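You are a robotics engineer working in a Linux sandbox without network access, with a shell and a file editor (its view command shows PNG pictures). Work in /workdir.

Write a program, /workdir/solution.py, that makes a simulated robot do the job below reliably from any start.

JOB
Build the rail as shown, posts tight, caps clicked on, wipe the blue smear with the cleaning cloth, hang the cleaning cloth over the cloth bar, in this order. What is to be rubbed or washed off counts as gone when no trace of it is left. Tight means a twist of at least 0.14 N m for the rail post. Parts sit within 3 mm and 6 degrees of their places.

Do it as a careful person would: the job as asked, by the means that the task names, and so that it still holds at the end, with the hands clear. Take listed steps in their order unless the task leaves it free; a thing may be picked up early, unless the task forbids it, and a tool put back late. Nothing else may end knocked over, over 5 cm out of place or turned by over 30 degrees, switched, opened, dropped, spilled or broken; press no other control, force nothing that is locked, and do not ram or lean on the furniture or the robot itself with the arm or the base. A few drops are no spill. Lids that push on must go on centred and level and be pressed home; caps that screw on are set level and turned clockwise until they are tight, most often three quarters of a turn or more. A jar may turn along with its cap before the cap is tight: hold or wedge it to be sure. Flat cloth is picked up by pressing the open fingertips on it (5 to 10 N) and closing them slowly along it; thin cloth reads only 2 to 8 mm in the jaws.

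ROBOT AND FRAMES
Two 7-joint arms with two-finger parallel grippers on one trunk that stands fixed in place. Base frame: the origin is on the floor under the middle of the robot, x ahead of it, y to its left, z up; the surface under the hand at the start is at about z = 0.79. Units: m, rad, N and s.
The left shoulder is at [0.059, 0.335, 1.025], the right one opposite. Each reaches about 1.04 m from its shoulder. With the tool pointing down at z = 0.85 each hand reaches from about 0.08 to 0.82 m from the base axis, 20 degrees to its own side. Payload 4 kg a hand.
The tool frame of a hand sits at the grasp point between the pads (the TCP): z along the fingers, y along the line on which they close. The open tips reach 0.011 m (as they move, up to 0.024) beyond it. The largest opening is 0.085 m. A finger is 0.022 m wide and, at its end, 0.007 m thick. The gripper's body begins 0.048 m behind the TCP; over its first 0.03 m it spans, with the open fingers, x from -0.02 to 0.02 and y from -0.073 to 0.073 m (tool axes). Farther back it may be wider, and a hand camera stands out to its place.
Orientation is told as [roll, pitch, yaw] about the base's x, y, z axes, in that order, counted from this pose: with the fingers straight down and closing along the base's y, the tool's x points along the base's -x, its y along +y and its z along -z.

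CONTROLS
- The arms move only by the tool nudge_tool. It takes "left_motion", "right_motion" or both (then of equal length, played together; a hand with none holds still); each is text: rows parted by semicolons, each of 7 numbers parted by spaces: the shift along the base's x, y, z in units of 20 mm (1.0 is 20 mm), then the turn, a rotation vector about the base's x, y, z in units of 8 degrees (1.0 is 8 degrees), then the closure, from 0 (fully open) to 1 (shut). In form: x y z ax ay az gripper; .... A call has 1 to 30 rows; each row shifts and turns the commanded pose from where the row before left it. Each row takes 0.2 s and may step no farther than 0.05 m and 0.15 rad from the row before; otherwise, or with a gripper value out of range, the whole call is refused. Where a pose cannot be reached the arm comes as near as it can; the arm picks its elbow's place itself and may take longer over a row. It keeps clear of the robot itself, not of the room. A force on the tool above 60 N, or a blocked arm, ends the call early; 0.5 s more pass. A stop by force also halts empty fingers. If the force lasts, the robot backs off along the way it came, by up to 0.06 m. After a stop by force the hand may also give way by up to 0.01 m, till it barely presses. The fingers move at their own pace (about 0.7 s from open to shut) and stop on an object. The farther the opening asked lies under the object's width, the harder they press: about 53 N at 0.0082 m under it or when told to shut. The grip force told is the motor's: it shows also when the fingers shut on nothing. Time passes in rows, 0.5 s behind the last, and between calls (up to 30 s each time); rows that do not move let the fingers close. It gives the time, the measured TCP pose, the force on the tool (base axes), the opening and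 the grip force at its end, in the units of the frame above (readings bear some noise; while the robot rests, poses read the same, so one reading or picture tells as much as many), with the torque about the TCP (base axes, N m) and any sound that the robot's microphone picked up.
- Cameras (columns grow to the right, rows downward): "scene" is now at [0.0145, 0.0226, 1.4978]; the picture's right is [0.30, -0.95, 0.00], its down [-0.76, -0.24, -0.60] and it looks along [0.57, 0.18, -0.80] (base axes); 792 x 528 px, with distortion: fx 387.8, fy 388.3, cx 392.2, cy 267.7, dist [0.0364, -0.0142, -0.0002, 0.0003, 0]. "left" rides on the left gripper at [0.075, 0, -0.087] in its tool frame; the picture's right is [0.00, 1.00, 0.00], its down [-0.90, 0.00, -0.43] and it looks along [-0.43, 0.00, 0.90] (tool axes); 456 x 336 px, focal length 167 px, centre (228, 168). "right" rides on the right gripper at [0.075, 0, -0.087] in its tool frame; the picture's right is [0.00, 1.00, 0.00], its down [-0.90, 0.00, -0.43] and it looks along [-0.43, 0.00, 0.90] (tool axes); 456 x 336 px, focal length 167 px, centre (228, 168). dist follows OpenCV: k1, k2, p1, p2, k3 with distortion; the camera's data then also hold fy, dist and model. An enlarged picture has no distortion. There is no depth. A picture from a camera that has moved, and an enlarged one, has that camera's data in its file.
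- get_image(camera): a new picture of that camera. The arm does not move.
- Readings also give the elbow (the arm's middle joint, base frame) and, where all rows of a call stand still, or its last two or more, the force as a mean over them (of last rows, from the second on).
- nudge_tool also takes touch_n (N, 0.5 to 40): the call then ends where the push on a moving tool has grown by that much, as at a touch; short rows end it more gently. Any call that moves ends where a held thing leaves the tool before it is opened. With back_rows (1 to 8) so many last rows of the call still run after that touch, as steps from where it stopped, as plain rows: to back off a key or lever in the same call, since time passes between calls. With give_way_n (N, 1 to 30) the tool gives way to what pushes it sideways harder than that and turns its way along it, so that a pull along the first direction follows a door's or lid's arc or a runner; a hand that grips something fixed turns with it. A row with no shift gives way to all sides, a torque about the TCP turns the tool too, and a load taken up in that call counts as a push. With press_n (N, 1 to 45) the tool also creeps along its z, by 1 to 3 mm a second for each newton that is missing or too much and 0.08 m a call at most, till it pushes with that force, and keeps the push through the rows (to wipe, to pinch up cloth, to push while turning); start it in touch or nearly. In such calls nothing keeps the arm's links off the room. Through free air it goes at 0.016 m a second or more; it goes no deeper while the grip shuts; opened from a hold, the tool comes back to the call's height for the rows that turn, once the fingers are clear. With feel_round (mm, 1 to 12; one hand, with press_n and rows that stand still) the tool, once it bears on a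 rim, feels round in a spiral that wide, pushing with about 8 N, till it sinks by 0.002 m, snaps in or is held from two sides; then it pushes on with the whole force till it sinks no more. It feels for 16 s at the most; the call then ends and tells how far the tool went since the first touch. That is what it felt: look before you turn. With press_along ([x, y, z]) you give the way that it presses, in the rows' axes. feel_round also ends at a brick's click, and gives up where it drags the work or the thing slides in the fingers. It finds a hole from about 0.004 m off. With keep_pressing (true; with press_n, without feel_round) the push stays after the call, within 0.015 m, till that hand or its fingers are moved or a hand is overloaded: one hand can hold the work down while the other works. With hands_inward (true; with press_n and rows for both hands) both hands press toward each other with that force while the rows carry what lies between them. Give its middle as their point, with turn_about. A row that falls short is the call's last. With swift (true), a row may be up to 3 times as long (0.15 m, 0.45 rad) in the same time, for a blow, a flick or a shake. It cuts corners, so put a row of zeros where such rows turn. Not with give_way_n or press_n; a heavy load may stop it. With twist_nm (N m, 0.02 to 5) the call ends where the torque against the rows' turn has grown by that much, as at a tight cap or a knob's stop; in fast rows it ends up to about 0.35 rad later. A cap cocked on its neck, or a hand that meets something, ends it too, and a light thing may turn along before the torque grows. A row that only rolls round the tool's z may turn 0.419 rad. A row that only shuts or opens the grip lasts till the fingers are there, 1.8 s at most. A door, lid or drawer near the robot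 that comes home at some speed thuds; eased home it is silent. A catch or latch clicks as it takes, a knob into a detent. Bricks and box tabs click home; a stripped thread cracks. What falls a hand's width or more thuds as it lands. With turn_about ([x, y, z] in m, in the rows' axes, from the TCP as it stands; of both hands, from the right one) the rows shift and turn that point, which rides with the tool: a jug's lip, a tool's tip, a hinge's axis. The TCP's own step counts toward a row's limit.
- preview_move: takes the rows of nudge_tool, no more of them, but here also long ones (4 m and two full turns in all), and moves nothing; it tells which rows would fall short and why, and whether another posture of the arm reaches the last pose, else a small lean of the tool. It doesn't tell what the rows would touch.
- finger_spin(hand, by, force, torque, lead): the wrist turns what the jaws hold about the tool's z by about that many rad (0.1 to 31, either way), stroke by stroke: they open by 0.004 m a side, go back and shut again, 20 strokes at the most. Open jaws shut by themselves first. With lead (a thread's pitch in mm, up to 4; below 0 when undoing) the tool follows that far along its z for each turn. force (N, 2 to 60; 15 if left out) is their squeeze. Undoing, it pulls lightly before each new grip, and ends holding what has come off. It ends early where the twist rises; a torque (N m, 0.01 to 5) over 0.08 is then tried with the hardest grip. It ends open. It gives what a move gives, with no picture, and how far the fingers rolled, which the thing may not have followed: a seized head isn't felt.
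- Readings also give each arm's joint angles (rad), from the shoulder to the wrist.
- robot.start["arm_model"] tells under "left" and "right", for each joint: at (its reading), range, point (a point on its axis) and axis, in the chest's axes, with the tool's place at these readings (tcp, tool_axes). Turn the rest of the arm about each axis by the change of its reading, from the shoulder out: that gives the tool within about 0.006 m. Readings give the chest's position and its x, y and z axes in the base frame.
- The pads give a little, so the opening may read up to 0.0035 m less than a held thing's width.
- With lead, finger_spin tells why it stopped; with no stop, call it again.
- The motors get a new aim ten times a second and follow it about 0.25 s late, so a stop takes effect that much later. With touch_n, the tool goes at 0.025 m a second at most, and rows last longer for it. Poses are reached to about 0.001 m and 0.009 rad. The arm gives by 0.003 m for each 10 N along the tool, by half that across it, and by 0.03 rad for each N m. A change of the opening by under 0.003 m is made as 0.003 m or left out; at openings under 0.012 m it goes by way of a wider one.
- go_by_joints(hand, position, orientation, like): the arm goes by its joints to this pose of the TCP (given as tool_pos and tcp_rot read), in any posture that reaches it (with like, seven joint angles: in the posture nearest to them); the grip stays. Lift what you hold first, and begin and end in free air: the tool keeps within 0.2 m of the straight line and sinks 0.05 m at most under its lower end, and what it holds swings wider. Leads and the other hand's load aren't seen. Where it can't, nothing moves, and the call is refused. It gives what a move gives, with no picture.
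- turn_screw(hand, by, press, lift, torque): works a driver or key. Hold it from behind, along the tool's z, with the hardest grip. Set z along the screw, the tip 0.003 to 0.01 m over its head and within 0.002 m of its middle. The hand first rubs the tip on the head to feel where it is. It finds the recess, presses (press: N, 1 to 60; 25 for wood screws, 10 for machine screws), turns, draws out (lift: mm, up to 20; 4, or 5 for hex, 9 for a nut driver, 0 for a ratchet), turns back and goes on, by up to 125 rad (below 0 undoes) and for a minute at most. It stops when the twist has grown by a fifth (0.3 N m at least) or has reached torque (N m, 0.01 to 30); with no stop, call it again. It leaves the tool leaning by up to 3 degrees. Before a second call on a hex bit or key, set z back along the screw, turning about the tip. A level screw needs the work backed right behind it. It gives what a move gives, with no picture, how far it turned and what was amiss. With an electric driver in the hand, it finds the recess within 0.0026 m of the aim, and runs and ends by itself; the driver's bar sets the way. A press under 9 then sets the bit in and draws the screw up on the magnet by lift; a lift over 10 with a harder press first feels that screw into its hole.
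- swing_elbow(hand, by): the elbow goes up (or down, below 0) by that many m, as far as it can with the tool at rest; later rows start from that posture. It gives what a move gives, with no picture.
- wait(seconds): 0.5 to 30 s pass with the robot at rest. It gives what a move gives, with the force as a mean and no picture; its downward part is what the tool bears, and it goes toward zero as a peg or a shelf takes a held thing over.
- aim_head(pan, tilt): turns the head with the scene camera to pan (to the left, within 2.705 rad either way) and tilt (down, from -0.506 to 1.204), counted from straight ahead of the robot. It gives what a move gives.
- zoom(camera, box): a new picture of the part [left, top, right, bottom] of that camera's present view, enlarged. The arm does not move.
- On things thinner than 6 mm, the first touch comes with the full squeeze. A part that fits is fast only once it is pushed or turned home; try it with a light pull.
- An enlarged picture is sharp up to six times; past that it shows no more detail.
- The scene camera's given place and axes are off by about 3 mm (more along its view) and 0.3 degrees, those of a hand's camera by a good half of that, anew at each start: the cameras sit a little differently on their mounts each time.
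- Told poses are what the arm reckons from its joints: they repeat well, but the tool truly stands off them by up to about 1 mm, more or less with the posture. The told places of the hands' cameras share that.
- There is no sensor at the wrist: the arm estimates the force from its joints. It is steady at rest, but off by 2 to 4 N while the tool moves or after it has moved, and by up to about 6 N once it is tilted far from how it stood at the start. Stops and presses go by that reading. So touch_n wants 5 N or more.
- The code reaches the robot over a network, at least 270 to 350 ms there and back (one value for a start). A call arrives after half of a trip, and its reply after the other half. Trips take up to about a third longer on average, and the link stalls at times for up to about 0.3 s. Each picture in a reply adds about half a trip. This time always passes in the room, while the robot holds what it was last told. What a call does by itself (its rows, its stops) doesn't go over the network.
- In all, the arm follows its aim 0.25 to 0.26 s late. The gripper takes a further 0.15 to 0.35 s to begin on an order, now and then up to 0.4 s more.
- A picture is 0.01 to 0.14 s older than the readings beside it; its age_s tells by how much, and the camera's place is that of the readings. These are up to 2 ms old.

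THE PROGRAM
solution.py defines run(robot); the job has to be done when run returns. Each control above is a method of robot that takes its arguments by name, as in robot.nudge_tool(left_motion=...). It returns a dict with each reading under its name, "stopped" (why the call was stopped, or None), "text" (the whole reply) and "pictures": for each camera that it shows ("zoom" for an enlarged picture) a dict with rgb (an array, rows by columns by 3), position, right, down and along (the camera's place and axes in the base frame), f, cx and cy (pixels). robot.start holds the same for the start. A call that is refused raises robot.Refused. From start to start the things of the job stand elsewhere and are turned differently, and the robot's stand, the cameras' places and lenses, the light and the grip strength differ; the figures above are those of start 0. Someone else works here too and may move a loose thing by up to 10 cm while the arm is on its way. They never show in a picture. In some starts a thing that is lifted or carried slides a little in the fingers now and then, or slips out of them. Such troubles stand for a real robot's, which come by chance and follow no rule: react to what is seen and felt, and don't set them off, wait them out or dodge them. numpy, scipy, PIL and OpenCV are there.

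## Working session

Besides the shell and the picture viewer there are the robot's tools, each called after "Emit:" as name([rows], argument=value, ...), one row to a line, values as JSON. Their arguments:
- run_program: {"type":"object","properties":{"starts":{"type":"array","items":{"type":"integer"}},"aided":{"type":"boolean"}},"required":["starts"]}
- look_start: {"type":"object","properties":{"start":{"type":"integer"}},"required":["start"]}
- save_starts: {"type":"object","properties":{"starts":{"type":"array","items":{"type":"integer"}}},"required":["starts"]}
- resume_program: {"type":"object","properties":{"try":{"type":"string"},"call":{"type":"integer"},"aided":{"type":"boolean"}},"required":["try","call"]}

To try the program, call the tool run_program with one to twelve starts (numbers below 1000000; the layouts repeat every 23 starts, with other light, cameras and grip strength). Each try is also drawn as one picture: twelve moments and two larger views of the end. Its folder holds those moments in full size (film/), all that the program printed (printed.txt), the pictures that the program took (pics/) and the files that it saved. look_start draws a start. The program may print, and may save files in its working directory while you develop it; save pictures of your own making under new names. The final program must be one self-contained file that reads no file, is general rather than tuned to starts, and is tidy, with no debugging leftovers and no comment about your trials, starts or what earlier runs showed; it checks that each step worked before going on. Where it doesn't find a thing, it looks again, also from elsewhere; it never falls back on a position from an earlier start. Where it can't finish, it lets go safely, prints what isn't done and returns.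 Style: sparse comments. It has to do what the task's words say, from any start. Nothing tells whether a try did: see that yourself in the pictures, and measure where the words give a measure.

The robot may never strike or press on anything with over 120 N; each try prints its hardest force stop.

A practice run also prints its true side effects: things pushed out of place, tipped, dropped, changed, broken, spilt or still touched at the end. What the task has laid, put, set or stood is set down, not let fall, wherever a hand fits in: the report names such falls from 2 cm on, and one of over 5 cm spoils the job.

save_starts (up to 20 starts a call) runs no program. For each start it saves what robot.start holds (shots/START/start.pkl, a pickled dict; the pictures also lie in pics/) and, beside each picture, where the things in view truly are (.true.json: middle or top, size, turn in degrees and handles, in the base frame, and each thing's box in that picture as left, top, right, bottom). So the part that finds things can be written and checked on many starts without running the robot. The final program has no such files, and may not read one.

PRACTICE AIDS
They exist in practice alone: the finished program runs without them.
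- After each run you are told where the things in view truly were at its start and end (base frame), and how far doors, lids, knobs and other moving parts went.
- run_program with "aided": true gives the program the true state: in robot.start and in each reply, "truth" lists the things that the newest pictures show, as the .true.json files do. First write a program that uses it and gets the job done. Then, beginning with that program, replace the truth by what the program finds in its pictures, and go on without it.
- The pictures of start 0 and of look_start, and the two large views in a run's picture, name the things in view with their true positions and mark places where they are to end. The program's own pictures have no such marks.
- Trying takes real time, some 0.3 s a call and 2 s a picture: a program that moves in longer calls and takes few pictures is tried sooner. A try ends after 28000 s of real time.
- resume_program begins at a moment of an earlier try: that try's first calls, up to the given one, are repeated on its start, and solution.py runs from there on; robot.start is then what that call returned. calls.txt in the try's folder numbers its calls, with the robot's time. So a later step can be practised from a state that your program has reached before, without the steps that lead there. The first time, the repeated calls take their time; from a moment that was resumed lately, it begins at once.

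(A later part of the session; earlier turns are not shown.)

```bash
cd /workdir && ls && wc -l src/*.py && cat src/1_geometry.py && cat mk
```

```text
bench.py
d_cloth.py
d_deck.py
dev.py
ed.py
exp.py
lg
lib0.py
mk
mont.py
off.py
old_vision.py
pics
runs
sb
shots
solution.py
src
start0
t1.py
t2.py
t3.py
t4.py
tr.py
  255 src/1_geometry.py
  179 src/2_vision.py
  146 src/3_search.py
  199 src/4_robot.py
  184 src/5_planning.py
  296 src/6_place.py
  228 src/7_build.py
  205 src/8_cloth.py
   24 src/9_main.py
 1716 total
"""Build the cloth rail, wipe the blue smear and hang the cloth over the bar."""
import itertools
from collections import namedtuple
from contextlib import suppress
from dataclasses import dataclass
from functools import lru_cache

import cv2
import numpy as np
from scipy import fft, ndimage
from scipy.spatial.transform import Rotation

X, Y, Z = np.eye(3)
TOOL_DOWN = np.diag([-1.0, 1.0, -1.0])

SHOULDER = {"left": np.array([0.059, 0.335, 1.025]), "right": np.array([0.059, -0.335, 1.025])}
UPPER_ARM, FOREARM, WRIST = 0.4208, 0.3143, 0.3095
FULL_OPENING = 0.085

COUNTER, BASIN_DECK = 0.79, 0.794
BOARD_THICK, FOOT_THICK, RECESS_FLOOR = 0.008, 0.014, 0.008
STUD_X, STUD_TOP, THREAD_LENGTH, THREAD_PITCH = 0.186, 0.028, 0.005, 1.25
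POST_RADIUS, POST_BODY, POST_LENGTH, PIN_RADIUS = 0.0125, 0.18, 0.203, 0.004
BAR_RADIUS, EYE_RADIUS, CAP_RADIUS, CAP_HEIGHT = 0.006, 0.0125, 0.0123, 0.0168
TRAY_WIDTH, TRAY_HEIGHT = 0.054, 0.018


# ---------------------------------------------------------------- geometry

def unit(v):
    return v / np.maximum(np.linalg.norm(v, axis=-1, keepdims=True), 1e-12)


def turn(vector):
    return Rotation.from_rotvec(vector).as_matrix()


def rotvec(matrix):
    return Rotation.from_matrix(matrix).as_rotvec()


def frame(position=(0, 0, 0), axes=np.eye(3)):
    pose = np.eye(4)
    pose[:3, :3], pose[:3, 3] = axes, position
    return pose


def inverse(pose):
    return frame(-pose[:3, :3].T @ pose[:3, 3], pose[:3, :3].T)


def apply(pose, points):
    return np.asarray(points) @ pose[:3, :3].T + pose[:3, 3]


def shifted(pose, by):
    return frame(pose[:3, 3] + by, pose[:3, :3])


def at_height(point, z):
    return np.array([point[0], point[1], z])


def apart(a, b):
    """Level distance between two points."""
    return float(np.hypot(a[0] - b[0], a[1] - b[1]))


def heading(v):
    return float(np.arctan2(v[1], v[0]))


def level(angle):
    return np.array([np.cos(angle), np.sin(angle), 0.0])


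def angle_between(a, b):
    return float(np.arctan2(np.linalg.norm(np.cross(a, b)), a @ b))


def swing(a, b):
    """Rotation vector of the shortest turn from a to b."""
    return unit(np.cross(a, b)) * angle_between(a, b)


def wrap(angle):
    return (angle + np.pi) % (2 * np.pi) - np.pi


def circle(radius, z=0.0, x=0.0, count=48):
    a = np.arange(count) * 2 * np.pi / count
    return np.column_stack([x + radius * np.cos(a), radius * np.sin(a), np.full(count, z)])


def rectangle(length, width, z, corner=0.0):
    points = []
    for k, (sx, sy) in enumerate([(1, 1), (-1, 1), (-1, -1), (1, -1)]):
        centre = np.array([sx * (length / 2 - corner), sy * (width / 2 - corner), z])
        points += [centre + corner * level((k + s) * np.pi / 2) for s in np.linspace(0, 1, 6 if corner else 1)]
    return np.array(points)


class Solid:
    """A box, or a cylinder about its own z."""

    def __init__(self, pose, half, is_round=False):
        self.pose, self.half, self.is_round = pose, np.asarray(half, float), is_round

    def moved(self, pose):
        return Solid(pose @ self.pose, self.half, self.is_round)

    def local(self, points):
        return (points - self.pose[:3, 3]) @ self.pose[:3, :3]

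    def distance(self, points):
        q = np.abs(self.local(points))
        if self.is_round:
            q[..., 0], q[..., 1] = np.hypot(q[..., 0], q[..., 1]), 0
        q -= self.half
        outside = np.maximum(q, 0)
        inside = np.minimum(np.maximum(np.maximum(q[..., 0], q[..., 1]), q[..., 2]), 0)
        return np.sqrt(np.einsum("...i,...i", outside, outside)) + inside

    def hides(self, eye, points, grow=0.0):
        origin, half = self.local(eye), self.half + grow
        ray = self.local(points) - origin + 1e-12
        a, b = (-half - origin) / ray, (half - origin) / ray
        enter, leave = np.minimum(a, b).max(-1), np.maximum(a, b).min(-1)
        if self.is_round:
            square = ray[..., 0] ** 2 + ray[..., 1] ** 2
            middle = -(ray[..., :2] @ origin[:2]) / square
            root = np.sqrt(np.maximum(middle ** 2 - (origin[:2] @ origin[:2] - half[0] ** 2) / square, 0))
            enter, leave = np.maximum(enter, middle - root), np.minimum(leave, middle + root)
        return (enter < leave) & (leave > 0) & (enter < 1)

    def corners(self):
        if self.is_round:
            return apply(self.pose, np.vstack([circle(self.half[0], s * self.half[2]) for s in (-1, 1)]))
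        return apply(self.pose, np.array(list(itertools.product((-1, 1), repeat=3))) * self.half)

    def surface(self, spacing):
        axes = [np.linspace(-h, h, int(2 * h / spacing) + 2) for h in self.half]
        if self.is_round:
            count = max(6, int(2 * np.pi * self.half[0] / spacing))
            return apply(self.pose, np.vstack([circle(self.half[0], z, count=count) for z in axes[2]]))
        grid = np.stack(np.meshgrid(*axes), -1).reshape(-1, 3)
        return apply(self.pose, grid[(np.abs(grid) > self.half - 1e-9).any(1)])


def box(x, y, z):
    low, high = np.array([x, y, z], float).T
    return Solid(frame((low + high) / 2), np.abs(high - low) / 2)


def slab(length, width, low, high):
    return box((-length / 2, length / 2), (-width / 2, width / 2), (low, high))


def rod(a, b, radius):
    a, b = np.asarray(a, float), np.asarray(b, float)
    return Solid(frame((a + b) / 2, turn(swing(Z, unit(b - a)))), (radius, radius, np.linalg.norm(b - a) / 2), True)


class Shape:
    """How a thing looks: its solids, rims as (loop, side it is seen from), and sights as (point, radius) to zoom on."""

    def __init__(self, name, solids, rims, sights, hulls=None):
        self.name, self.solids, self.rims, self.sights = name, solids, rims, sights
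        self.hulls = [s.corners() for s in solids] if hulls is None else hulls
        self.corners = np.vstack([s.corners() for s in solids])
        self.middle = solids[0].pose[:3, 3]

    def at(self, pose):
        return [s.moved(pose) for s in self.solids]

    def joined(self, other, pose):
        rims = [(apply(pose, loop), side) for loop, side in other.rims]
        hulls = [apply(pose, hull) for hull in other.hulls]
        return Shape(self.name, self.solids + other.at(pose), self.rims + rims, self.sights, self.hulls + hulls)


# ---------------------------------------------------------------- models of the things and of the hand

STUDS = (-STUD_X, STUD_X)
FOOT = Shape("rail foot",
             [slab(0.412, 0.096, 0, FOOT_THICK)] + [rod((x, 0, FOOT_THICK), (x, 0, STUD_TOP), 0.004) for x in STUDS],
             [(rectangle(0.412, 0.096, FOOT_THICK), 1), (rectangle(0.264, 0.058, FOOT_THICK), 1)],
             [((x, 0, FOOT_THICK), 0.09) for x in (-0.14, 0.14)])
TRAY = Shape("drip tray", [slab(0.26, TRAY_WIDTH, 0, TRAY_HEIGHT)],
             [(rectangle(0.26, TRAY_WIDTH, TRAY_HEIGHT, 0.008), 1), (rectangle(0.255, 0.049, TRAY_HEIGHT, 0.006), 1)],
             [((x, 0, 0.01), 0.065) for x in (-0.09, 0.09)], hulls=[])
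POST = Shape("rail post", [rod(0 * Z, POST_BODY * Z, POST_RADIUS), rod(POST_BODY * Z, POST_LENGTH * Z, PIN_RADIUS)],
             [(circle(0.0118, POST_BODY), 1), (circle(0.003, POST_LENGTH), 1), (circle(0.0118), -1)],
             [(0.025 * Z, 0.045), (0.18 * Z, 0.035)],
             [np.vstack([circle(POST_RADIUS, z) for z in (0.0007, POST_BODY - 0.0007)]),
              np.vstack([circle(PIN_RADIUS, z) for z in (POST_BODY, POST_LENGTH - 0.001)] + [circle(0.003, POST_LENGTH)])])
BAR = Shape("cloth bar",
            [rod(-0.176 * X, 0.176 * X, BAR_RADIUS)] + [rod((x, 0, -0.006), (x, 0, 0.006), EYE_RADIUS) for x in STUDS],
            [(circle(r, side * 0.006, x), side) for r in (EYE_RADIUS, 0.0056) for side in (-1, 1) for x in STUDS],
            [(x * X, 0.04) for x in STUDS])
CAP = Shape("end cap", [rod(-CAP_HEIGHT / 2 * Z, CAP_HEIGHT / 2 * Z, CAP_RADIUS)],
            [], [(0 * Z, 0.035)],
            [np.vstack([circle(CAP_RADIUS, -CAP_HEIGHT / 2)]
                       + [circle(0.01 + 0.0023 * np.cos(a), 0.0061 + 0.0023 * np.sin(a))
                          for a in np.linspace(0, np.pi / 2, 4)])])
CAP_HOLE = Shape("cap's hole", CAP.solids, [(circle(0.0053, -CAP_HEIGHT / 2), -1)], [], hulls=[])
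BOARD = Shape("parts board", [slab(0.41, 0.19, 0, BOARD_THICK - 0.0005)], [(rectangle(0.409, 0.189, BOARD_THICK), 1)],
              [(x * X, 0.13) for x in (-0.11, 0.11)])

# What stands on and round the board, in its frame: pegs, cradles, the leaflet and the toiletries behind.
PEGS = ((0.14, 0.058, 0), (0.07, 0.058, 0))
BOARD_FITTINGS = ([rod(peg, at_height(peg, 0.022), 0.005) for peg in PEGS]
                  + [box((x - 0.006, x + 0.006), (-0.091, -0.049), (0, 0.022)) for x in (-0.115, 0.115)]
                  + [box((-0.66, -0.212), (-0.115, 0.09), (0, 0.268)), box((-0.7, -0.06), (0.33, 0.6), (0, 0.3))])

# The furniture, from the middle of the basin: counter top, rims, tap, walls and cabinet.
BASIN_OUTLINE = rectangle(0.478, 0.817, 0.02)
COUNTER_TOP = box((-0.503, 0.245), (-0.166, 1.3), (-0.3, 0))
FURNITURE = [COUNTER_TOP, slab(0.478, 0.817, 0, BASIN_DECK - COUNTER),
             box((-0.239, -0.187), (-0.408, 0.408), (0, 0.026)), box((0.12, 0.239), (-0.408, 0.408), (0, 0.026)),
             box((-0.239, 0.239), (0.36, 0.408), (0, 0.026)), box((-0.239, 0.239), (-0.408, -0.34), (0, 0.026)),
             box((0.02, 0.239), (0.05, 0.12), (0, 0.2)), box((0.2, 0.5), (-0.5, 1.3), (0, 1.2)),
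             box((-0.8, 0.3), (-0.7, -0.415), (-0.8, 1.2))]

TRUNK = [rod(shoulder - 0.3 * Z, shoulder + 0.2 * Z, 0.1) for shoulder in SHOULDER.values()]


def tip_reach(opening):
    """How far the fingertips stand beyond the TCP."""
    return float(np.sqrt(0.0571 ** 2 - (opening / 2 - 0.006) ** 2)) - 0.0331


def finger_solids(opening):
    tip, inner = tip_reach(opening), opening / 2
    return [box((-0.011, 0.011), (s * inner, s * (inner + thick)), (tip - 0.038, tip - back))
            for s in (-1, 1) for thick, back in ((0.007, 0), (0.014, 0.008))]


def hand_solids(opening):
    tip, inner = tip_reach(opening), opening / 2
    links = [box((-0.018, 0.018), (s * inner / 2, s * outer), (-0.095, front)) for s in (-1, 1)
             for outer, front in ((inner + 0.033, tip - 0.04), (0.05 + inner / 2, -0.05))]
    return links + [box((-0.02, 0.02), (-0.04, 0.04), (-0.1, -0.048)), rod(-0.095 * Z, -0.26 * Z, 0.039),
                    box((-0.056, -0.03), (-0.022, 0.022), (-0.118, -0.08)),
                    box((0.03, 0.078), (-0.047, 0.047), (-0.165, -0.14)), rod(-0.255 * Z, -0.36 * Z, 0.065)]


CAMERA_BLOCK = box((0.05, 0.098), (-0.014, 0.014), (-0.12, -0.078))


@lru_cache(maxsize=None)
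def hand_points(opening):
    """Points on the hand's surface, in tool axes."""
    return np.vstack([s.surface(0.006) for s in finger_solids(opening)]
                     + [s.surface(0.016) for s in hand_solids(opening) + [CAMERA_BLOCK]])
#!/bin/bash
cd /workdir; cat src/[1-9]*.py "$@" > solution.py; python3 -m pyflakes solution.py 2>/dev/null | grep -v "redefinition\|imported but"; python3 -c "compile(open('solution.py').read(),'s','exec')"; wc -l solution.py
```

```bash
cd /workdir && cat src/2_vision.py src/3_search.py
```

```text
# ---------------------------------------------------------------- pictures and model fitting

Fit = namedtuple("Fit", "pose quality support evidence")
AIM_DOUBT = 0.001


class View:
    """An undistorted picture with its camera, and the parts of the robot that may block it."""

    def __init__(self, picture, correction, blockers):
        self.rgb, self.blockers, self.correction = picture["rgb"], blockers, correction
        axes = np.column_stack([picture[k] for k in ("right", "down", "along")])
        self.told = frame(picture["position"], turn(rotvec(axes)))
        self.f = np.array([picture["f"], picture.get("fy", picture["f"])])
        self.centre = np.array([picture["cx"], picture["cy"]]) - 0.5
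        self.tone = cv2.GaussianBlur(np.sqrt(self.rgb.astype(np.float32) + 4), (0, 0), 0.9)

    @property
    def pose(self):
        return self.told @ self.correction

    @property
    def eye(self):
        return self.pose[:3, 3]

    def project(self, points):
        local = apply(inverse(self.pose), points)
        return self.centre + self.f * local[..., :2] / np.maximum(local[..., 2:], 1e-3)

    def shows(self, points, blockers=()):
        uv, eye = self.project(points), self.eye
        seen = ((uv > 2) & (uv < np.array(self.rgb.shape[1::-1]) - 3)).all(-1)
        for solids, doubt in ((self.blockers, 0.008), (blockers, 0.0)):
            for solid in solids:
                seen[seen] = ~solid.hides(eye, points[seen], doubt * np.linalg.norm(solid.pose[:3, 3] - eye))
        return seen

    def read(self, image, points):
        return lookup(image, self.project(points))


def lookup(image, uv):
    return cv2.remap(image, uv.astype(np.float32), None, cv2.INTER_LINEAR, borderMode=cv2.BORDER_REPLICATE)


def outline(shape, pose, view, blockers=(), spacing=5.0):
    """Points on the edges of a shape that the view should show, and their normals in the picture."""
    loops = [apply(pose, loop) for loop, side in shape.rims
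             if side * unit(view.eye - apply(pose, loop[0])) @ pose[:3, 2] > 0.15]
    for cloud in shape.hulls:
        cloud = apply(pose, cloud)
        loops.append(cloud[cv2.convexHull(view.project(cloud).astype(np.float32), returnPoints=False)[:, 0]])
    points, normals = [np.zeros((0, 3))], [np.zeros((0, 2))]
    for loop in loops:
        loop = np.vstack([loop, loop[:1]])
        steps = np.diff(view.project(loop), axis=0)
        run = np.concatenate([[0], np.cumsum(np.minimum(np.linalg.norm(steps, axis=1), 1500))])
        at = np.arange(spacing / 2, run[-1], spacing)
        points.append(np.column_stack([np.interp(at, run, loop[:, k]) for k in range(3)]))
        normals.append(unit(steps[np.searchsorted(run, at) - 1])[:, ::-1] * (1, -1))
    points, normals = np.vstack(points), np.vstack(normals)
    seen = view.shows(points, blockers)
    for solid in shape.at(pose) if len(shape.solids) > 1 else ():
        seen &= ~solid.hides(view.eye, points, -0.0004)
    return points[seen], normals[seen]


class Edges:
    """The picture's edges that lie within reach of a shape's outline; offsets are metres at the shape."""

    def __init__(self, shape, pose, view, reach, blockers=()):
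        self.points, normals = outline(shape, pose, view, blockers)
        self.local = apply(inverse(view.pose), self.points)
        self.pixel = self.local[:, 2] / view.f[0]
        self.slope = np.column_stack([normals, -(normals * self.local[:, :2]).sum(1) / self.local[:, 2]])
        self.gradient = self.slope @ view.pose[:3, :3].T
        self.offsets = self.strength = np.zeros((0, 6))
        if not len(self.points):
            return
        half = int(np.clip(reach / np.median(self.pixel), 6, 70))
        across = np.arange(-half - 2, half + 3)
        uv = view.project(self.points)[:, None] + across[:, None] * normals[:, None]
        along = normals[:, None, ::-1] * (1, -1)
        profile = sum(lookup(view.tone, uv + k * along) for k in (-2.5, -1.25, 0, 1.25, 2.5))
        step = np.linalg.norm(profile[:, 2:] - profile[:, :-2], axis=2)
        before, peak, after = step[:, :-2], step[:, 1:-1], step[:, 2:]
        floor = 3.5 * np.percentile(step, 30) + 0.15
        strength = np.where((peak > before) & (peak >= after), peak ** 2 / (peak ** 2 + floor ** 2), 0)
        strength *= np.sqrt(peak / (ndimage.maximum_filter1d(peak, 9, axis=1) + 1e-6))
        place = across[2:-2] + 0.5 * (before - after) / np.minimum(before - 2 * peak + after, -1e-6)
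        best = np.argsort(-strength, axis=1)[:, :6]
        self.strength = np.take_along_axis(strength, best, 1)
        self.offsets = np.clip(np.take_along_axis(place, best, 1), -99, 99) * self.pixel[:, None]

    def jacobian(self, about):
        """Change of the offsets with a shift and turn of the shape in the given frame."""
        axes = about[:3, :3]
        return np.hstack([self.gradient @ axes, np.cross(self.points - about[:3, 3], self.gradient) @ axes])


def descend(changes, widths, jacobian, offsets, strength, spread, so_far):
    """Pull each of several trial changes onto the edges near it; gives them with each point's match."""
    outer = (jacobian[:, :, None] * jacobian[:, None]).reshape(len(jacobian), -1)
    for width in widths:
        miss = offsets[:, None] - (changes @ jacobian.T).astype(np.float32)
        matches = strength[:, None] / (1 + miss * miss / np.float32(3 * width ** 2)) ** 2
        match, share = matches.max(0), matches * matches
        pull = (match * (share * miss).sum(0) / (share.sum(0) + 1e-20)) @ jacobian - 9 * (changes + so_far) / spread ** 2
        stiffness = (match @ outer).reshape(-1, len(spread), len(spread)) + np.diag(9 / spread ** 2)
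        changes = changes + np.linalg.solve(stiffness, pull[..., None])[..., 0]
    return changes, match


def solve(jacobian, edges, spread, so_far, explore):
    """The change of the unknowns that lays most of the outline on edges, and how well each point then lies on one."""
    fine = np.maximum(1.1 * np.concatenate([e.pixel for e in edges]), 0.0004)[:, None]
    offsets = np.ascontiguousarray((np.vstack([e.offsets for e in edges]) / fine).T, np.float32)
    strength = np.ascontiguousarray(np.vstack([e.strength for e in edges]).T, np.float32)
    jacobian, best = jacobian / fine, np.zeros((4, len(spread)))
    rng = np.random.default_rng(len(fine))
    for scale in (1.0, 0.6, 0.3) if explore else ():
        some = np.sort(rng.permutation(len(fine))[:300])
        trials = np.vstack([best, np.repeat(best, 15, 0) + explore * scale * spread * rng.standard_normal((60, len(spread)))])
        trials, match = descend(trials, (4, 3, 2, 1.5, 1.5, 1.2, 1.2), jacobian[some], offsets.take(some, 1),
                                strength.take(some, 1), spread, so_far)
        best = trials[np.argsort(0.002 * (((trials + so_far) / spread) ** 2).sum(1) - match.mean(1))[:4]]
    best, match = descend(best[:1], (1.5, 1.2, 1, 1, 1, 1), jacobian, offsets, strength, spread, so_far)
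    return best[0], match[0]


def fit(shape, pose, views, spread, about=None, blockers=()):
    """Refine a pose on the views' edges. spread: its doubt in x, y, z and about them, in the frame `about`."""
    about = frame(apply(pose, shape.middle)) if about is None else about
    size = np.linalg.norm(apply(pose, shape.corners) - about[:3, 3], axis=1).max()
    # Each camera place may be a little off, so each gets a small shift of its own.
    eyes, eye_of = np.unique(np.reshape([view.eye.round(2) for view in views], (-1, 3)), axis=0, return_inverse=True)
    slack = np.repeat(AIM_DOUBT * np.linalg.norm(eyes - about[:3, 3], axis=1), 3)
    spread, so_far = np.concatenate([np.maximum(spread, 1e-5), slack]), np.zeros(6 + len(slack))
    for explore in (1.0, 0.7, 0.3, 0):
        reach = 0.002 + 2 * explore * np.hypot(spread[:3].max(), size * spread[3:6].max())
        edges = [Edges(shape, shifted(pose, so_far[6 + 3 * k:9 + 3 * k]), view, reach, blockers)
                 for view, k in zip(views, eye_of.ravel())]
        if sum(len(e.points) for e in edges) < 15:
            return Fit(pose, 0.0, 0.0, 0.0)
        rows = [np.hstack([e.jacobian(about), np.kron(np.eye(len(eyes))[k], e.gradient)])
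                for e, k in zip(edges, eye_of.ravel())]
        change, match = solve(np.vstack(rows), edges, spread, so_far, explore)
        moved = about @ frame(change[:3], turn(change[3:6]))
        pose, about = moved @ inverse(about) @ pose, frame(moved[:3, 3], about[:3, :3])
        so_far += change
    # The quality is that of the worst-supported axis, so a long thing can't pass on its long edges alone.
    bearing = (np.vstack([e.gradient for e in edges]) @ pose[:3, :3]) ** 2
    quality = ((match @ bearing + 5 * match.mean()) / (bearing.sum(0) + 5)).min()
    return Fit(pose, float(quality), float(match.mean()), float((match - 0.3).sum()))


def fit_camera(things, views, spread, loose=False):
    """Correct the camera that took the views, in place; with loose, the things' places are fitted along."""
    poses = [pose for _, pose in things]
    spread = np.concatenate([spread] + [np.array([0.004, 0.004, 0.02]) * (1 if loose else 0.03)] * len(things))
    so_far = np.zeros(len(spread))
    for explore in (1.0, 0.4, 0, 0):
        edges, rows = [], []
        for view, k in itertools.product(views, range(len(things))):
            others = [s for j, (shape, _) in enumerate(things) if j != k for s in shape.at(poses[j])]
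            found = Edges(things[k][0], poses[k], view, 0.003 + 4 * explore * spread[0], others)
            row = np.zeros((len(found.points), len(spread)))
            row[:, :3], row[:, 3:6] = -found.slope, -np.cross(found.local, found.slope)
            row[:, 6 + 3 * k:9 + 3 * k] = found.jacobian(frame(poses[k][:3, 3]))[:, [0, 1, 5]]
            edges.append(found)
            rows.append(row)
        change, match = solve(np.vstack(rows), edges, spread, so_far, explore)
        views[0].correction[:] = views[0].correction @ frame(change[:3], turn(change[3:6]))
        poses = [frame(pose[:3, 3] + (dx, dy, 0), turn(angle * Z) @ pose[:3, :3])
                 for pose, (dx, dy, angle) in zip(poses, change[6:].reshape(-1, 3))]
        so_far += change
    return poses, float(match.mean())


# ---------------------------------------------------------------- searching the counter

CELL = 0.002
WORKTOP = ((0.16, 0.76), (-0.48, 0.8))
LYING = turn(np.pi / 2 * Y)


def plan_grid(area, z):
    xs, ys = (np.arange(low, high, CELL) for low, high in area)
    return np.stack(np.broadcast_arrays(xs[:, None], ys[None], z), -1)


def plan_view(view, grid, blockers=()):
    """The picture as seen from above on a level grid, and where it shows that grid."""
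    seen = view.shows(grid[1::3, 1::3], blockers).astype(np.uint8)
    seen = cv2.resize(seen, grid.shape[1::-1], interpolation=cv2.INTER_NEAREST)
    return view.read(view.tone, grid), ndimage.binary_erosion(seen, iterations=2, border_value=1)


def edge_field(views, grid, blockers):
    """Direction of the edges on a grid as a doubled angle, largest on a clear edge."""
    total, count = np.zeros(grid.shape[:2], np.complex64), 0.2
    for view in views:
        image, seen = plan_view(view, grid, blockers)
        if seen.any():
            field = ((cv2.Scharr(image, -1, 0, 1) + 1j * cv2.Scharr(image, -1, 1, 0)) ** 2).sum(-1)
            size = np.abs(field)
            total -= seen * field / (ndimage.maximum_filter(size, 3) + 16 * np.percentile(size[seen], 30) + 1)
        count = count + seen
    return ndimage.gaussian_filter((total / count).astype(np.complex64), 0.7)


def peaks(score, count):
    rows, columns = np.nonzero((score == ndimage.maximum_filter(score, 15)) & (score > 0))
    order = np.argsort(-score[rows, columns])[:count]
    return list(zip(rows[order], columns[order]))


def search(loops, z, views, count, blockers=(), turns=(-np.pi, 0), area=WORKTOP):
    """The level poses at height z at which the loops lie best on edges; each side of a loop counts the same."""
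    size = max(np.linalg.norm(loop[:, :2], axis=1).max() for loop in loops)
    grid = plan_grid([(low - size, high + size) for low, high in area], z + loops[0][0, 2])
    field = edge_field(views, grid, blockers)
    padded = [fft.next_fast_len(n) for n in field.shape]
    spectrum = fft.fft2(field, padded)
    points, weights = [], []
    for loop in loops:
        corners = np.append(loop[:, 0] + 1j * loop[:, 1], loop[0, 0] + 1j * loop[0, 1]) / CELL
        at = np.linspace(0, len(loop), 960, endpoint=False)
        points.append(np.interp(at, np.arange(len(corners)), corners))
        weights.append(np.exp(2j * np.angle(np.diff(corners)))[at.astype(int)])
    points, weights = np.concatenate(points), np.concatenate(weights)
    margin = int(size / CELL)
    inner = np.s_[margin:field.shape[0] - margin, margin:field.shape[1] - margin]
    best, best_angle = np.zeros((2,) + field[inner].shape)
    for angle in np.arange(turns[0], turns[1] + 1e-6, 2 * CELL / size):
        template, placed = np.zeros(padded, np.complex64), np.round(points * np.exp(1j * angle))
        np.add.at(template, (placed.real.astype(int), placed.imag.astype(int)), weights * np.exp(2j * angle))
        score = fft.ifft2(spectrum * fft.fft2(template).conj()).real[inner] / len(weights)
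        best_angle[score > best] = angle
        best = np.maximum(best, score)
    return [frame(at_height(grid[inner][k], z), turn(best_angle[k] * Z)) for k in peaks(best, count)]


def standing_posts(views, count, blockers):
    """Places from which two upright edges rise, a post's width apart, to a round top."""
    top = COUNTER + BOARD_THICK / 2 + POST_BODY
    grid = plan_grid(WORKTOP, top)
    places, total = grid[..., 0] + 1j * grid[..., 1], 0
    for view in views:
        field = edge_field([view], grid, blockers)
        field, nadir = np.dstack([field.real, field.imag]), view.eye[0] + 1j * view.eye[1]
        outward = np.exp(1j * np.angle(places - nadir))
        samples = [(places + POST_RADIUS * way, 1j * way) for way in np.exp(2j * np.pi * np.arange(12) / 12)]
        for z, side in itertools.product(np.linspace(COUNTER + 0.02, top, 8), (-1j, 1j)):
            shrink = (view.eye[2] - top) / (view.eye[2] - z)
            samples.append((nadir + (places + side * outward * POST_RADIUS - nadir) * shrink, outward))
        for place, way in samples:
            cell = (place - places[0, 0]) / CELL
            found = lookup(field, np.dstack([cell.imag, cell.real]))
            total = total + ((found[..., 0] - 1j * found[..., 1]) * way ** 2).real
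    return [frame(grid[k] - POST_BODY * Z) for k in peaks(total, count)]


def dark_spots(views, count, blockers):
    """Places where something of a cap's size is darker than what surrounds it."""
    grid = plan_grid(WORKTOP, COUNTER + 0.013)
    total, seen_by = 0, 1.0
    for view in views:
        image, seen = plan_view(view, grid, blockers)
        light = np.log(image.mean(-1))
        soft = cv2.GaussianBlur(light, (0, 0), 1.5)
        ring = np.sort([np.roll(soft, np.round(p[:2] / CELL).astype(int), (0, 1)) for p in circle(0.024, count=12)], 0)
        total = total + seen * np.clip(ring[1] - cv2.GaussianBlur(light, (0, 0), 3), -0.1, 0.3)
        seen_by = seen_by + seen
    return [frame(grid[k]) for k in peaks(cv2.GaussianBlur(total / seen_by, (0, 0), 1.5) - 0.02, count)]


def clutter(views, grid, blockers):
    """Low boxes round the things on a grid that stand out from the counter by their colour."""
    coloured = np.zeros(grid.shape[:2], bool)
    for view in views:
        image, seen = plan_view(view, grid, blockers)
        tone = cv2.GaussianBlur(2 * np.log(image), (0, 0), 1)
        if seen.any():
            coloured |= seen & (np.ptp(tone - np.median(tone[seen], 0), axis=2) > 0.25)
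    labels, count = ndimage.label(ndimage.binary_opening(coloured, iterations=4))
    outlines = [cv2.minAreaRect(grid[labels == k + 1][:, :2].astype(np.float32)) for k in range(count)]
    return [slab(*size, 0, 0.036).moved(frame((*middle, COUNTER), turn(np.radians(angle) * Z)))
            for middle, size, angle in outlines]


def guesses(shape, views, blockers):
    """Poses at which the views may show a thing of this shape."""
    rest = COUNTER + BOARD_THICK
    if shape is CAP:
        return dark_spots(views, 14, blockers)
    if shape is POST:
        body, pin = rectangle(POST_BODY, 2 * POST_RADIUS, 0), rectangle(POST_LENGTH - POST_BODY, 2 * PIN_RADIUS, 0)
        loops = [body + POST_BODY / 2 * X] * 3 + [pin + (POST_BODY + POST_LENGTH) / 2 * X]
        lying = search(loops, rest + POST_RADIUS, views, 8, blockers, (-np.pi, np.pi))
        return standing_posts(views, 5, blockers) + [pose @ frame(axes=LYING) for pose in lying]
    if shape is BAR:
        eyes = [loop for loop, side in BAR.rims if side > 0]
        cradled, lying = (search(eyes + [rectangle(0.352, 2 * BAR_RADIUS, 0)], rest + height, views, 3, blockers)
                          for height in (0.016, 0.003))
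        return [pose for pair in zip(cradled, lying) for pose in pair]
    return search([rectangle(0.26, TRAY_WIDTH, TRAY_HEIGHT)], rest, views, 5, blockers)


def recognise(shape, guess, views, blockers=()):
    """The best fit of a loose thing near a rough pose; a cap is tried every way up."""
    if shape is not CAP:
        about = frame(apply(guess, shape.middle), guess[:3, :3])
        tilt = {BAR: (0.2, 0.02, 0.02), TRAY: (0.05, 0.02, 0.02), POST: (0.03, 0.03, 0)}[shape]
        return max((fit(shape, guess, views, (doubt,) * 3 + tilt, about, blockers) for doubt in (0.003, 0.005, 0.009)),
                   key=lambda found: found.quality)
    tilts = [0 * X] + [tilt * level(k * np.pi / 3) for tilt in (0.6, 1.4) for k in range(6)]
    starts = [frame(guess[:3, 3], turn(tilt)) for tilt in tilts]
    rough = max((fit(CAP, pose, views, (0.004, 0.004, 0.004, 0.25, 0.25, 0), pose, blockers) for pose in starts),
                key=lambda found: found.evidence).pose
    ends = [fit(CAP, pose, views, (0.001, 0.001, 0.001, 0.08, 0.08, 0), pose, blockers)
            for pose in (rough, rough @ frame(axes=turn(np.pi * X)))]
    return max(ends, key=lambda end: fit(CAP_HOLE, end.pose, views, (0.0005,) * 3 + (0,) * 3, None, blockers).evidence)
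```

```bash
cd /workdir && cat src/4_robot.py src/5_planning.py
```

```text
# ---------------------------------------------------------------- the robot

class Setback(Exception):
    """A step did not go as planned and has to be taken up afresh."""


def persist(step, is_done, recover, tries):
    """Repeat a step till it is done, recovering from setbacks; raise the last of them if it never is."""
    reason = "it took too many tries"
    for _ in range(tries):
        if is_done():
            return
        try:
            step()
        except Setback as setback:
            reason = str(setback)
            with suppress(Setback):
                recover()
    if not is_done():
        raise Setback(reason)


def attitude(facing, lean=0.0):
    """Tool axes with the camera's side turned to `facing`, and the wrist leaning away from that side."""
    return turn(facing * Z) @ turn(-lean * Y) @ np.diag([1.0, -1.0, -1.0])


def bearing_from(side, point):
    return heading(np.asarray(point) - SHOULDER[side])


def posture(side, pose):
    """Stretch, forearm twist, wrist bend and tool roll of the elbow-up arm at a tool pose."""
    reach = apply(pose, -WRIST * Z) - SHOULDER[side]
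    stretch, along = np.linalg.norm(reach), unit(reach)
    elbow_axis = unit(np.cross(Z, along))
    cosine = np.clip((UPPER_ARM ** 2 + stretch ** 2 - FOREARM ** 2) / (2 * UPPER_ARM * stretch), -1, 1)
    forearm = unit(reach - UPPER_ARM * (cosine * along + np.sqrt(1 - cosine ** 2) * np.cross(along, elbow_axis)))
    hinge = unit(np.cross(forearm, pose[:3, 2]))
    roll = np.arctan2(pose[:3, 0] @ hinge, -pose[:3, 1] @ hinge)
    return stretch, angle_between(hinge, elbow_axis), angle_between(forearm, pose[:3, 2]), roll


def strain(side, pose):
    """0 where the arm is at ease, 1 where one of its joints comes near its limit."""
    stretch, twist, bend, roll = posture(side, pose)
    return max(0.0, (stretch - 0.62) / 0.095, (0.36 - stretch) / 0.09, (twist - 1.2) / 0.9, (bend - 1.6) / 0.35,
               (0.7 - bend) / 0.45, (abs(roll) - 1.7) / 1.15) ** 2


def route(side, waypoints, step, first_roll=None):
    """Poses along the waypoints, turning the way that keeps the last joint inside its range."""
    keys = []
    for pose in waypoints:
        tilt = swing(-Z, pose[:3, 2])
        roll = posture(side, pose)[3] if keys or first_roll is None else first_roll
        about = bearing_from(side, apply(pose, -WRIST * Z)) + roll
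        keys.append(np.array([*pose[:3, 3], *tilt, about + wrap(heading(turn(-tilt) @ pose[:3, 0]) - about)]))
    poses = waypoints[:1]
    for a, b in zip(keys, keys[1:]):
        count = int(max(np.linalg.norm((b - a)[:3]) / step, np.linalg.norm((b - a)[3:]) / 0.12)) + 1
        poses += [frame(key[:3], turn(key[3:6]) @ attitude(key[6])) for key in np.linspace(a, b, count + 1)[1:]]
    return poses


class Hand:
    def __init__(self, rig, side):
        self.rig, self.side = rig, side
        self.closure = 0.0
        self.part = self.hold = None

    def reading(self, name):
        return np.asarray(self.rig.state[f"{self.side}_{name}"], float)

    @property
    def pose(self):
        axes = Rotation.from_euler("xyz", self.reading("tcp_rot")).as_matrix() @ TOOL_DOWN
        return frame(self.reading("tool_pos"), axes)

    @property
    def opening(self):
        return float(np.clip(self.reading("width"), 0, FULL_OPENING))

    def solids(self):
        tool, elbow, shoulder = self.pose, self.reading("elbow"), SHOULDER[self.side]
        arm = [rod(shoulder - 0.3 * Z, shoulder + 0.05 * Z, 0.06), rod(elbow, apply(tool, -WRIST * Z), 0.055),
               rod(shoulder, elbow + 0.05 * unit(elbow - shoulder), 0.07)]
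        return arm + [s.moved(tool) for s in finger_solids(self.opening) + hand_solids(self.opening)]

    def upright(self, position, roll=0.0, lean=0.0):
        return frame(position, attitude(bearing_from(self.side, position) + roll, lean))

    def route(self, waypoints, step):
        roll = self.reading("joint angles")[6] * (-1 if self.side == "left" else 1)
        return route(self.side, [self.pose] + list(waypoints), step, roll)

    def nudge(self, steps, **options):
        """Play (shift, turn) steps; tells whether they ended at the touch asked for."""
        for k in range(0, len(steps), 30):
            rows = [[*np.divide(shift, 0.02), *np.degrees(twist) / 8, self.closure] for shift, twist in steps[k:k + 30]]
            motion = "; ".join(" ".join(f"{value:.5f}" for value in row) for row in rows)
            stopped = self.rig.call("nudge_tool", **{f"{self.side}_motion": motion}, **options)["stopped"]
            if stopped and "as was asked" in stopped:
                return True
            if stopped:
                raise Setback(stopped)
        return False

    def follow(self, *waypoints, step=0.03, **options):
        poses = self.route(waypoints, step)
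        steps = [(b[:3, 3] - a[:3, 3], rotvec(b[:3, :3] @ a[:3, :3].T)) for a, b in zip(poses, poses[1:])]
        return self.nudge(steps, **options)

    def move(self, *waypoints, step=0.03):
        self.follow(*waypoints, step=step)
        for allowed in (0.003, 0.008):
            miss = inverse(self.pose) @ waypoints[-1]
            if np.linalg.norm(miss[:3, 3]) + 0.1 * np.linalg.norm(rotvec(miss[:3, :3])) < allowed:
                return
            self.follow(waypoints[-1], step=0.01)
        raise Setback(f"the {self.side} hand did not get where it was sent")

    def shift(self, by, step=0.01, **options):
        count = int(np.linalg.norm(by) / step) + 1
        return self.nudge([(np.divide(by, count), 0 * Z)] * count, **options)

    def stand(self, rows=1, **options):
        self.nudge([(0 * Z, 0 * Z)] * rows, **options)

    def settle(self, goal, points=(0 * Z,)):
        """Trim the pose till the given points of the tool stand over the places that the goal gives them."""
        for allowed in np.linspace(0.0003, 0.0006, 7):
            miss = apply(goal, points) - apply(self.pose, points)
            twist = rotvec(goal[:3, :3] @ self.pose[:3, :3].T)
            if np.abs(miss * (1, 1, 0.3)).max() < allowed and np.linalg.norm(twist) < 0.015:
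                return
            if len(points) == 1 and np.linalg.norm(twist) < 0.01:
                twist = 0 * Z
            lever = self.pose[:3, :3] @ np.mean(points, 0)
            self.nudge([(0.7 * (miss.mean(0) - np.cross(twist, lever)), 0.7 * twist)])

    def open_to(self, opening):
        closure = float(np.clip(1 - opening / FULL_OPENING, 0, 1))
        if closure != self.closure:
            self.closure = closure
            self.stand()


class Rig:
    """The robot: its latest readings, its hands and its cameras."""

    def __init__(self, robot):
        self.robot, self.state, self.snaps = robot, dict(robot.start), 0
        self.hands = {side: Hand(self, side) for side in SHOULDER}
        self.lenses, self.mounts, self.corrections = {}, {}, {}
        for camera in ("scene", "left", "right"):
            self.corrections[camera] = np.eye(4)
            self.learn(camera)

    def call(self, name, **arguments):
        try:
            reply = getattr(self.robot, name)(**arguments)
        except self.robot.Refused as refusal:
            raise Setback(f"{name} was refused: {refusal}") from None
        self.state.update(reply)
        self.snaps += any("heard" in line and ("snap" in line or "click" in line) for line in reply["text"].split("\n"))
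        return reply

    def carrier(self, camera):
        return self.hands[camera].pose if camera in self.hands else np.eye(4)

    def learn(self, camera):
        self.lenses[camera] = View(self.call("get_image", camera=camera)["pictures"][camera], np.eye(4), ())
        self.mounts[camera] = inverse(self.carrier(camera)) @ self.lenses[camera].told

    def aim_head(self, pan, tilt):
        self.call("aim_head", pan=pan, tilt=tilt)
        self.learn("scene")

    def look(self, camera, point, radius):
        """A list with an enlarged view of the space round a point, or an empty one where the camera can't see it."""
        lens, pose = self.lenses[camera], self.carrier(camera) @ self.mounts[camera]
        blockers = [solid for hand in self.hands.values() for solid in hand.solids()]
        local = apply(inverse(pose), point)
        if local[2] < 0.03:
            return []
        size = np.array(lens.rgb.shape[1::-1], float)
        centre = lens.centre + lens.f * local[:2] / local[2]
        if (centre < 0).any() or (centre > size).any():
            return []
        half = size * np.clip(lens.f[1] * radius * np.linalg.norm(local) / local[2] ** 2 / size[1], 1 / 12, 1 / 2)
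        centre = np.clip(centre, half, size - half)
        corners = np.clip([centre - half, centre + half], 0, size).ravel().tolist()
        return [View(self.call("zoom", camera=camera, box=corners)["pictures"]["zoom"], self.corrections[camera], blockers)]

    def watch(self, camera, shape, pose):
        return [view for point, radius in shape.sights for view in self.look(camera, apply(pose, point), radius)]


# ---------------------------------------------------------------- planning

@dataclass
class Handling:
    shape: Shape
    width: float        # between the pads
    squeeze: float      # the opening to ask for
    axis: np.ndarray    # the jaws close across it
    spots: list         # (point, cost) of the places to grip
    depth: float        # how far the tips reach past the spot
    play: tuple         # how far it may shift and turn in the jaws, in tool axes
    mouths: list        # the points that have to meet its seat
    entry: float        # how far it slides onto the seat


HANDLING = {how.shape: how for how in (
    Handling(TRAY, TRAY_WIDTH, TRAY_WIDTH - 0.004, X, [((x, 0, 0.014), 25 * abs(x)) for x in np.linspace(-0.09, 0.09, 7)],
             0.0055, (0.003, 0.0005, 0.002, 0.01, 0.03, 0.005), [-0.13 * X, 0.13 * X], FOOT_THICK - RECESS_FLOOR),
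    Handling(POST, 2 * POST_RADIUS, 0.0, Z, [(0.16 * Z, 0.0), (0.135 * Z, 0.1)],
             0.01, (0.002, 0.0005, 0.003, 0.005, 0.03, 0.005), [0 * Z], 0.009),
    Handling(BAR, 2 * BAR_RADIUS, 0.0, X, [(x * X, 60 * abs(x)) for x in np.linspace(-0.04, 0.04, 5)],
             0.012, (0.003, 0.0005, 0.002, 0.05, 0.02, 0.004), [(x, 0, -0.006) for x in STUDS], 0.023),
    Handling(CAP, 2 * CAP_RADIUS, 0.0, Z, [(0 * Z, 0.0)],
             0.0055, (0.002, 0.0005, 0.002, 0.02, 0.08, 0.02), [-CAP_HEIGHT / 2 * Z], 0.009))}
CAP_BY_FACES = replace(HANDLING[CAP], width=CAP_HEIGHT, axis=Y)
LEANS = (0.0, 0.2, 0.4, 0.6, 0.8, 0.95, -0.3, -0.55)
FACINGS = np.arange(24) * np.pi / 12
JAW_PLAY = 0.016
LOOK_HEIGHT = 1.09


def clearance(obstacles, points):
    middle = (points.min(0) + points.max(0)) / 2
    reach = np.linalg.norm(points.max(0) - middle) + 0.03
    return min([0.03] + [s.distance(points).min() for s in obstacles if s.distance(middle) < reach])


def crowding(obstacles, pose, opening):
    """A cost for how little the hand may be off sideways before it meets something."""
    points = apply(pose, hand_points(round(opening, 3)))
    gap = clearance(obstacles, points)
    if gap > 0.01 or gap < 0.0012:
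        return 0.0 if gap > 0.01 else np.inf
    for slack, cost in ((0.009, 0.0), (0.004, 0.7), (0.0015, 2.0)):
        if all(clearance(obstacles, points + slack * way) > 0.0012 for way in (X, -X, Y, -Y)):
            return cost
    return np.inf


def cheapest(options, *extras, enough=np.inf):
    """The (cost, option) with the least cost once the extras, which are slow to work out, are added."""
    best = (np.inf, None)
    for cost, option in sorted(options, key=lambda pair: pair[0]):
        if cost >= best[0] or enough <= 0:
            break
        for extra in extras:
            cost += extra(option) if cost < best[0] else 0
        enough -= cost < np.inf
        if cost < best[0]:
            best = (cost, option)
    return best


def effort(side, *poses, limit=1.0):
    """A cost for working at these tool poses; infinite where the arm can't."""
    worst = max(strain(side, pose) for pose in poses)
    return np.inf if worst > limit else 1.5 * worst + 0.1 * abs(posture(side, poses[0])[3])


def tilt_of(pose):
    return angle_between(pose[:3, 2], Z)


def backed_off(shape, grip):
    return shifted(grip, -grip[:3, 2] * (0.07 if shape is POST else 0.05))


def grips(how, pose):
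    """(cost, tool pose) for closing the jaws level across a part."""
    axis = pose[:3, :3] @ how.axis
    if abs(axis[2]) > 0.99:
        facings = [(facing, 0.0) for facing in FACINGS]
    else:
        skews = (0.0, -0.3, 0.3) if how.shape is CAP else (0.0,)
        facings = [(heading(axis) + half + skew, 3 * abs(skew)) for half in (0, np.pi) for skew in skews]
    for (facing, skew_cost), lean, (spot, spot_cost), share in itertools.product(facings, LEANS, how.spots, (1, 0.65, 0.3)):
        axes = attitude(facing, lean)
        position = apply(pose, spot) + axes[:, 2] * (share * how.depth - tip_reach(how.width))
        yield skew_cost + spot_cost + abs(lean) + 3 * (1 - share), frame(position, axes)


def twins(shape, pose):
    """The poses in which a part looks the same."""
    if shape is BAR:
        return [pose @ frame(axes=turn(np.pi * axis)) for axis in (0 * X, X, Y, Z)]
    return [pose @ frame(axes=turn(angle * Z)) for angle in ((0, np.pi) if shape is TRAY else FACINGS)]


def nearest_twin(shape, pose, like):
    if shape in (POST, CAP):
        return frame(pose[:3, 3], turn(swing(like[:3, 2], pose[:3, 2])) @ like[:3, :3])
    return max(twins(shape, pose), key=lambda twin: np.trace(twin[:3, :3].T @ like[:3, :3]))


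def centred(how, hold):
    """A part's pose in the tool once the jaws have centred it and laid its axis along the pads."""
    axis, pads = hold[:3, :3] @ how.axis, frame(0.012 * Z)
    hold = pads @ frame(axes=turn(swing(axis, axis * (1, 0, 1)))) @ inverse(pads) @ hold
    return shifted(hold, -apply(hold, how.shape.middle)[1] * Y)


def plan_release(side, how, grip, hold, goals, obstacles, limit=0.9):
    """The (cost, tool pose) that best brings a part, held so in the tool, to one of the (cost, pose) goals."""
    roll = posture(side, grip)[3]
    releases = [(cost, goal @ inverse(hold)) for cost, goal in goals]
    return cheapest([(cost, release) for cost, release in releases if release[2, 2] < 0.1],
                    lambda release: effort(side, release, shifted(release, 0.045 * Z), limit=limit),
                    lambda release: 0.15 * abs(posture(side, release)[3] - roll),
                    lambda release: crowding(obstacles, release, how.width + JAW_PLAY))


def plan_grip(side, how, pose, goals_for, obstacles):
    """The (cost, tool pose) of the best grip on a part; goals_for tells where it may go in a given hold."""
    opening = how.width + JAW_PLAY

    def delivery(grip):
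        hold = inverse(grip) @ pose
        if clearance(how.shape.at(hold), hand_points(round(opening, 3))) < 0.002:
            return np.inf
        return plan_release(side, how, grip, hold, goals_for(hold), obstacles)[0]

    def room(grip):
        cost = crowding(obstacles, grip, opening)
        if cost < np.inf:
            cost += crowding(obstacles, grip, how.width) + crowding(obstacles, backed_off(how.shape, grip), opening)
        return cost

    options = [(cost + effort(side, grip, backed_off(how.shape, grip)), grip) for cost, grip in grips(how, pose)]
    return cheapest(options, room, delivery, enough=40)


def plan_route(hand, goal, obstacles, is_over_counter):
    """Waypoints that take a hand to a goal clear of the obstacles; a part is carried low, over the counter."""
    start, body = hand.pose, hand_points(round(hand.opening, 2))
    if hand.part:
        body = np.vstack([body] + [solid.surface(0.008) for solid in hand.part.shape.at(hand.hold)])
    ends = [(pose[:3, 3], clearance(obstacles, apply(pose, body))) for pose in (start, goal)]
    most_strain = max(1.15, strain(hand.side, start) + 0.1)

    def raised(pose, z):
        return shifted(pose, max(z - pose[2, 3], 0) * Z)

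    def cost(waypoints):
        path = np.array([pose[:3, 3] for pose in [start] + waypoints])
        legs = np.diff(path, axis=0)
        total = np.linalg.norm(legs, axis=1).sum() + 0.01 * len(waypoints)
        if hand.part:
            total += 25 * np.linalg.norm(legs[:, :2], axis=1) @ (path[:-1, 2] + legs[:, 2] / 2 - path[:, 2].min())
            total += sum(not is_over_counter(point) for point in path)
        return total

    def blocked(waypoints, margin):
        poses = hand.route(waypoints, 0.015)
        for k in np.argsort(np.arange(len(poses)) * 0.618 % 1):
            needed = min([margin] + [gap - 0.003 + 0.2 * apart(poses[k][:3, 3], end) for end, gap in ends])
            if clearance(obstacles, apply(poses[k], body)) < needed or strain(hand.side, poses[k]) > most_strain:
                return np.inf
        return 0.0

    options = [[goal]]
    for z in min(start[2, 3], goal[2, 3]) + np.array([0, 0.025, 0.06, 0.12, 0.18, 0.24, 0.3]):
        options.append([raised(start, z), raised(goal, z), goal])
        for radius, way in itertools.product((0.06, 0.11, 0.18), FACINGS[::3]):
            via = frame(at_height(goal[:3, 3] + radius * level(way), z), goal[:3, :3])
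            options.append([raised(start, z), via, raised(via, goal[2, 3]), raised(goal, z), goal])
            options.append([raised(start, z), shifted(raised(start, z), radius * level(way)), raised(goal, z), goal])
    options = [(cost(waypoints), waypoints) for waypoints in options]
    for margin in (0.016, 0.004):
        waypoints = cheapest(options, lambda option: blocked(option, margin))[1]
        if waypoints:
            return waypoints
    raise Setback(f"the {hand.side} hand finds no free way")
```

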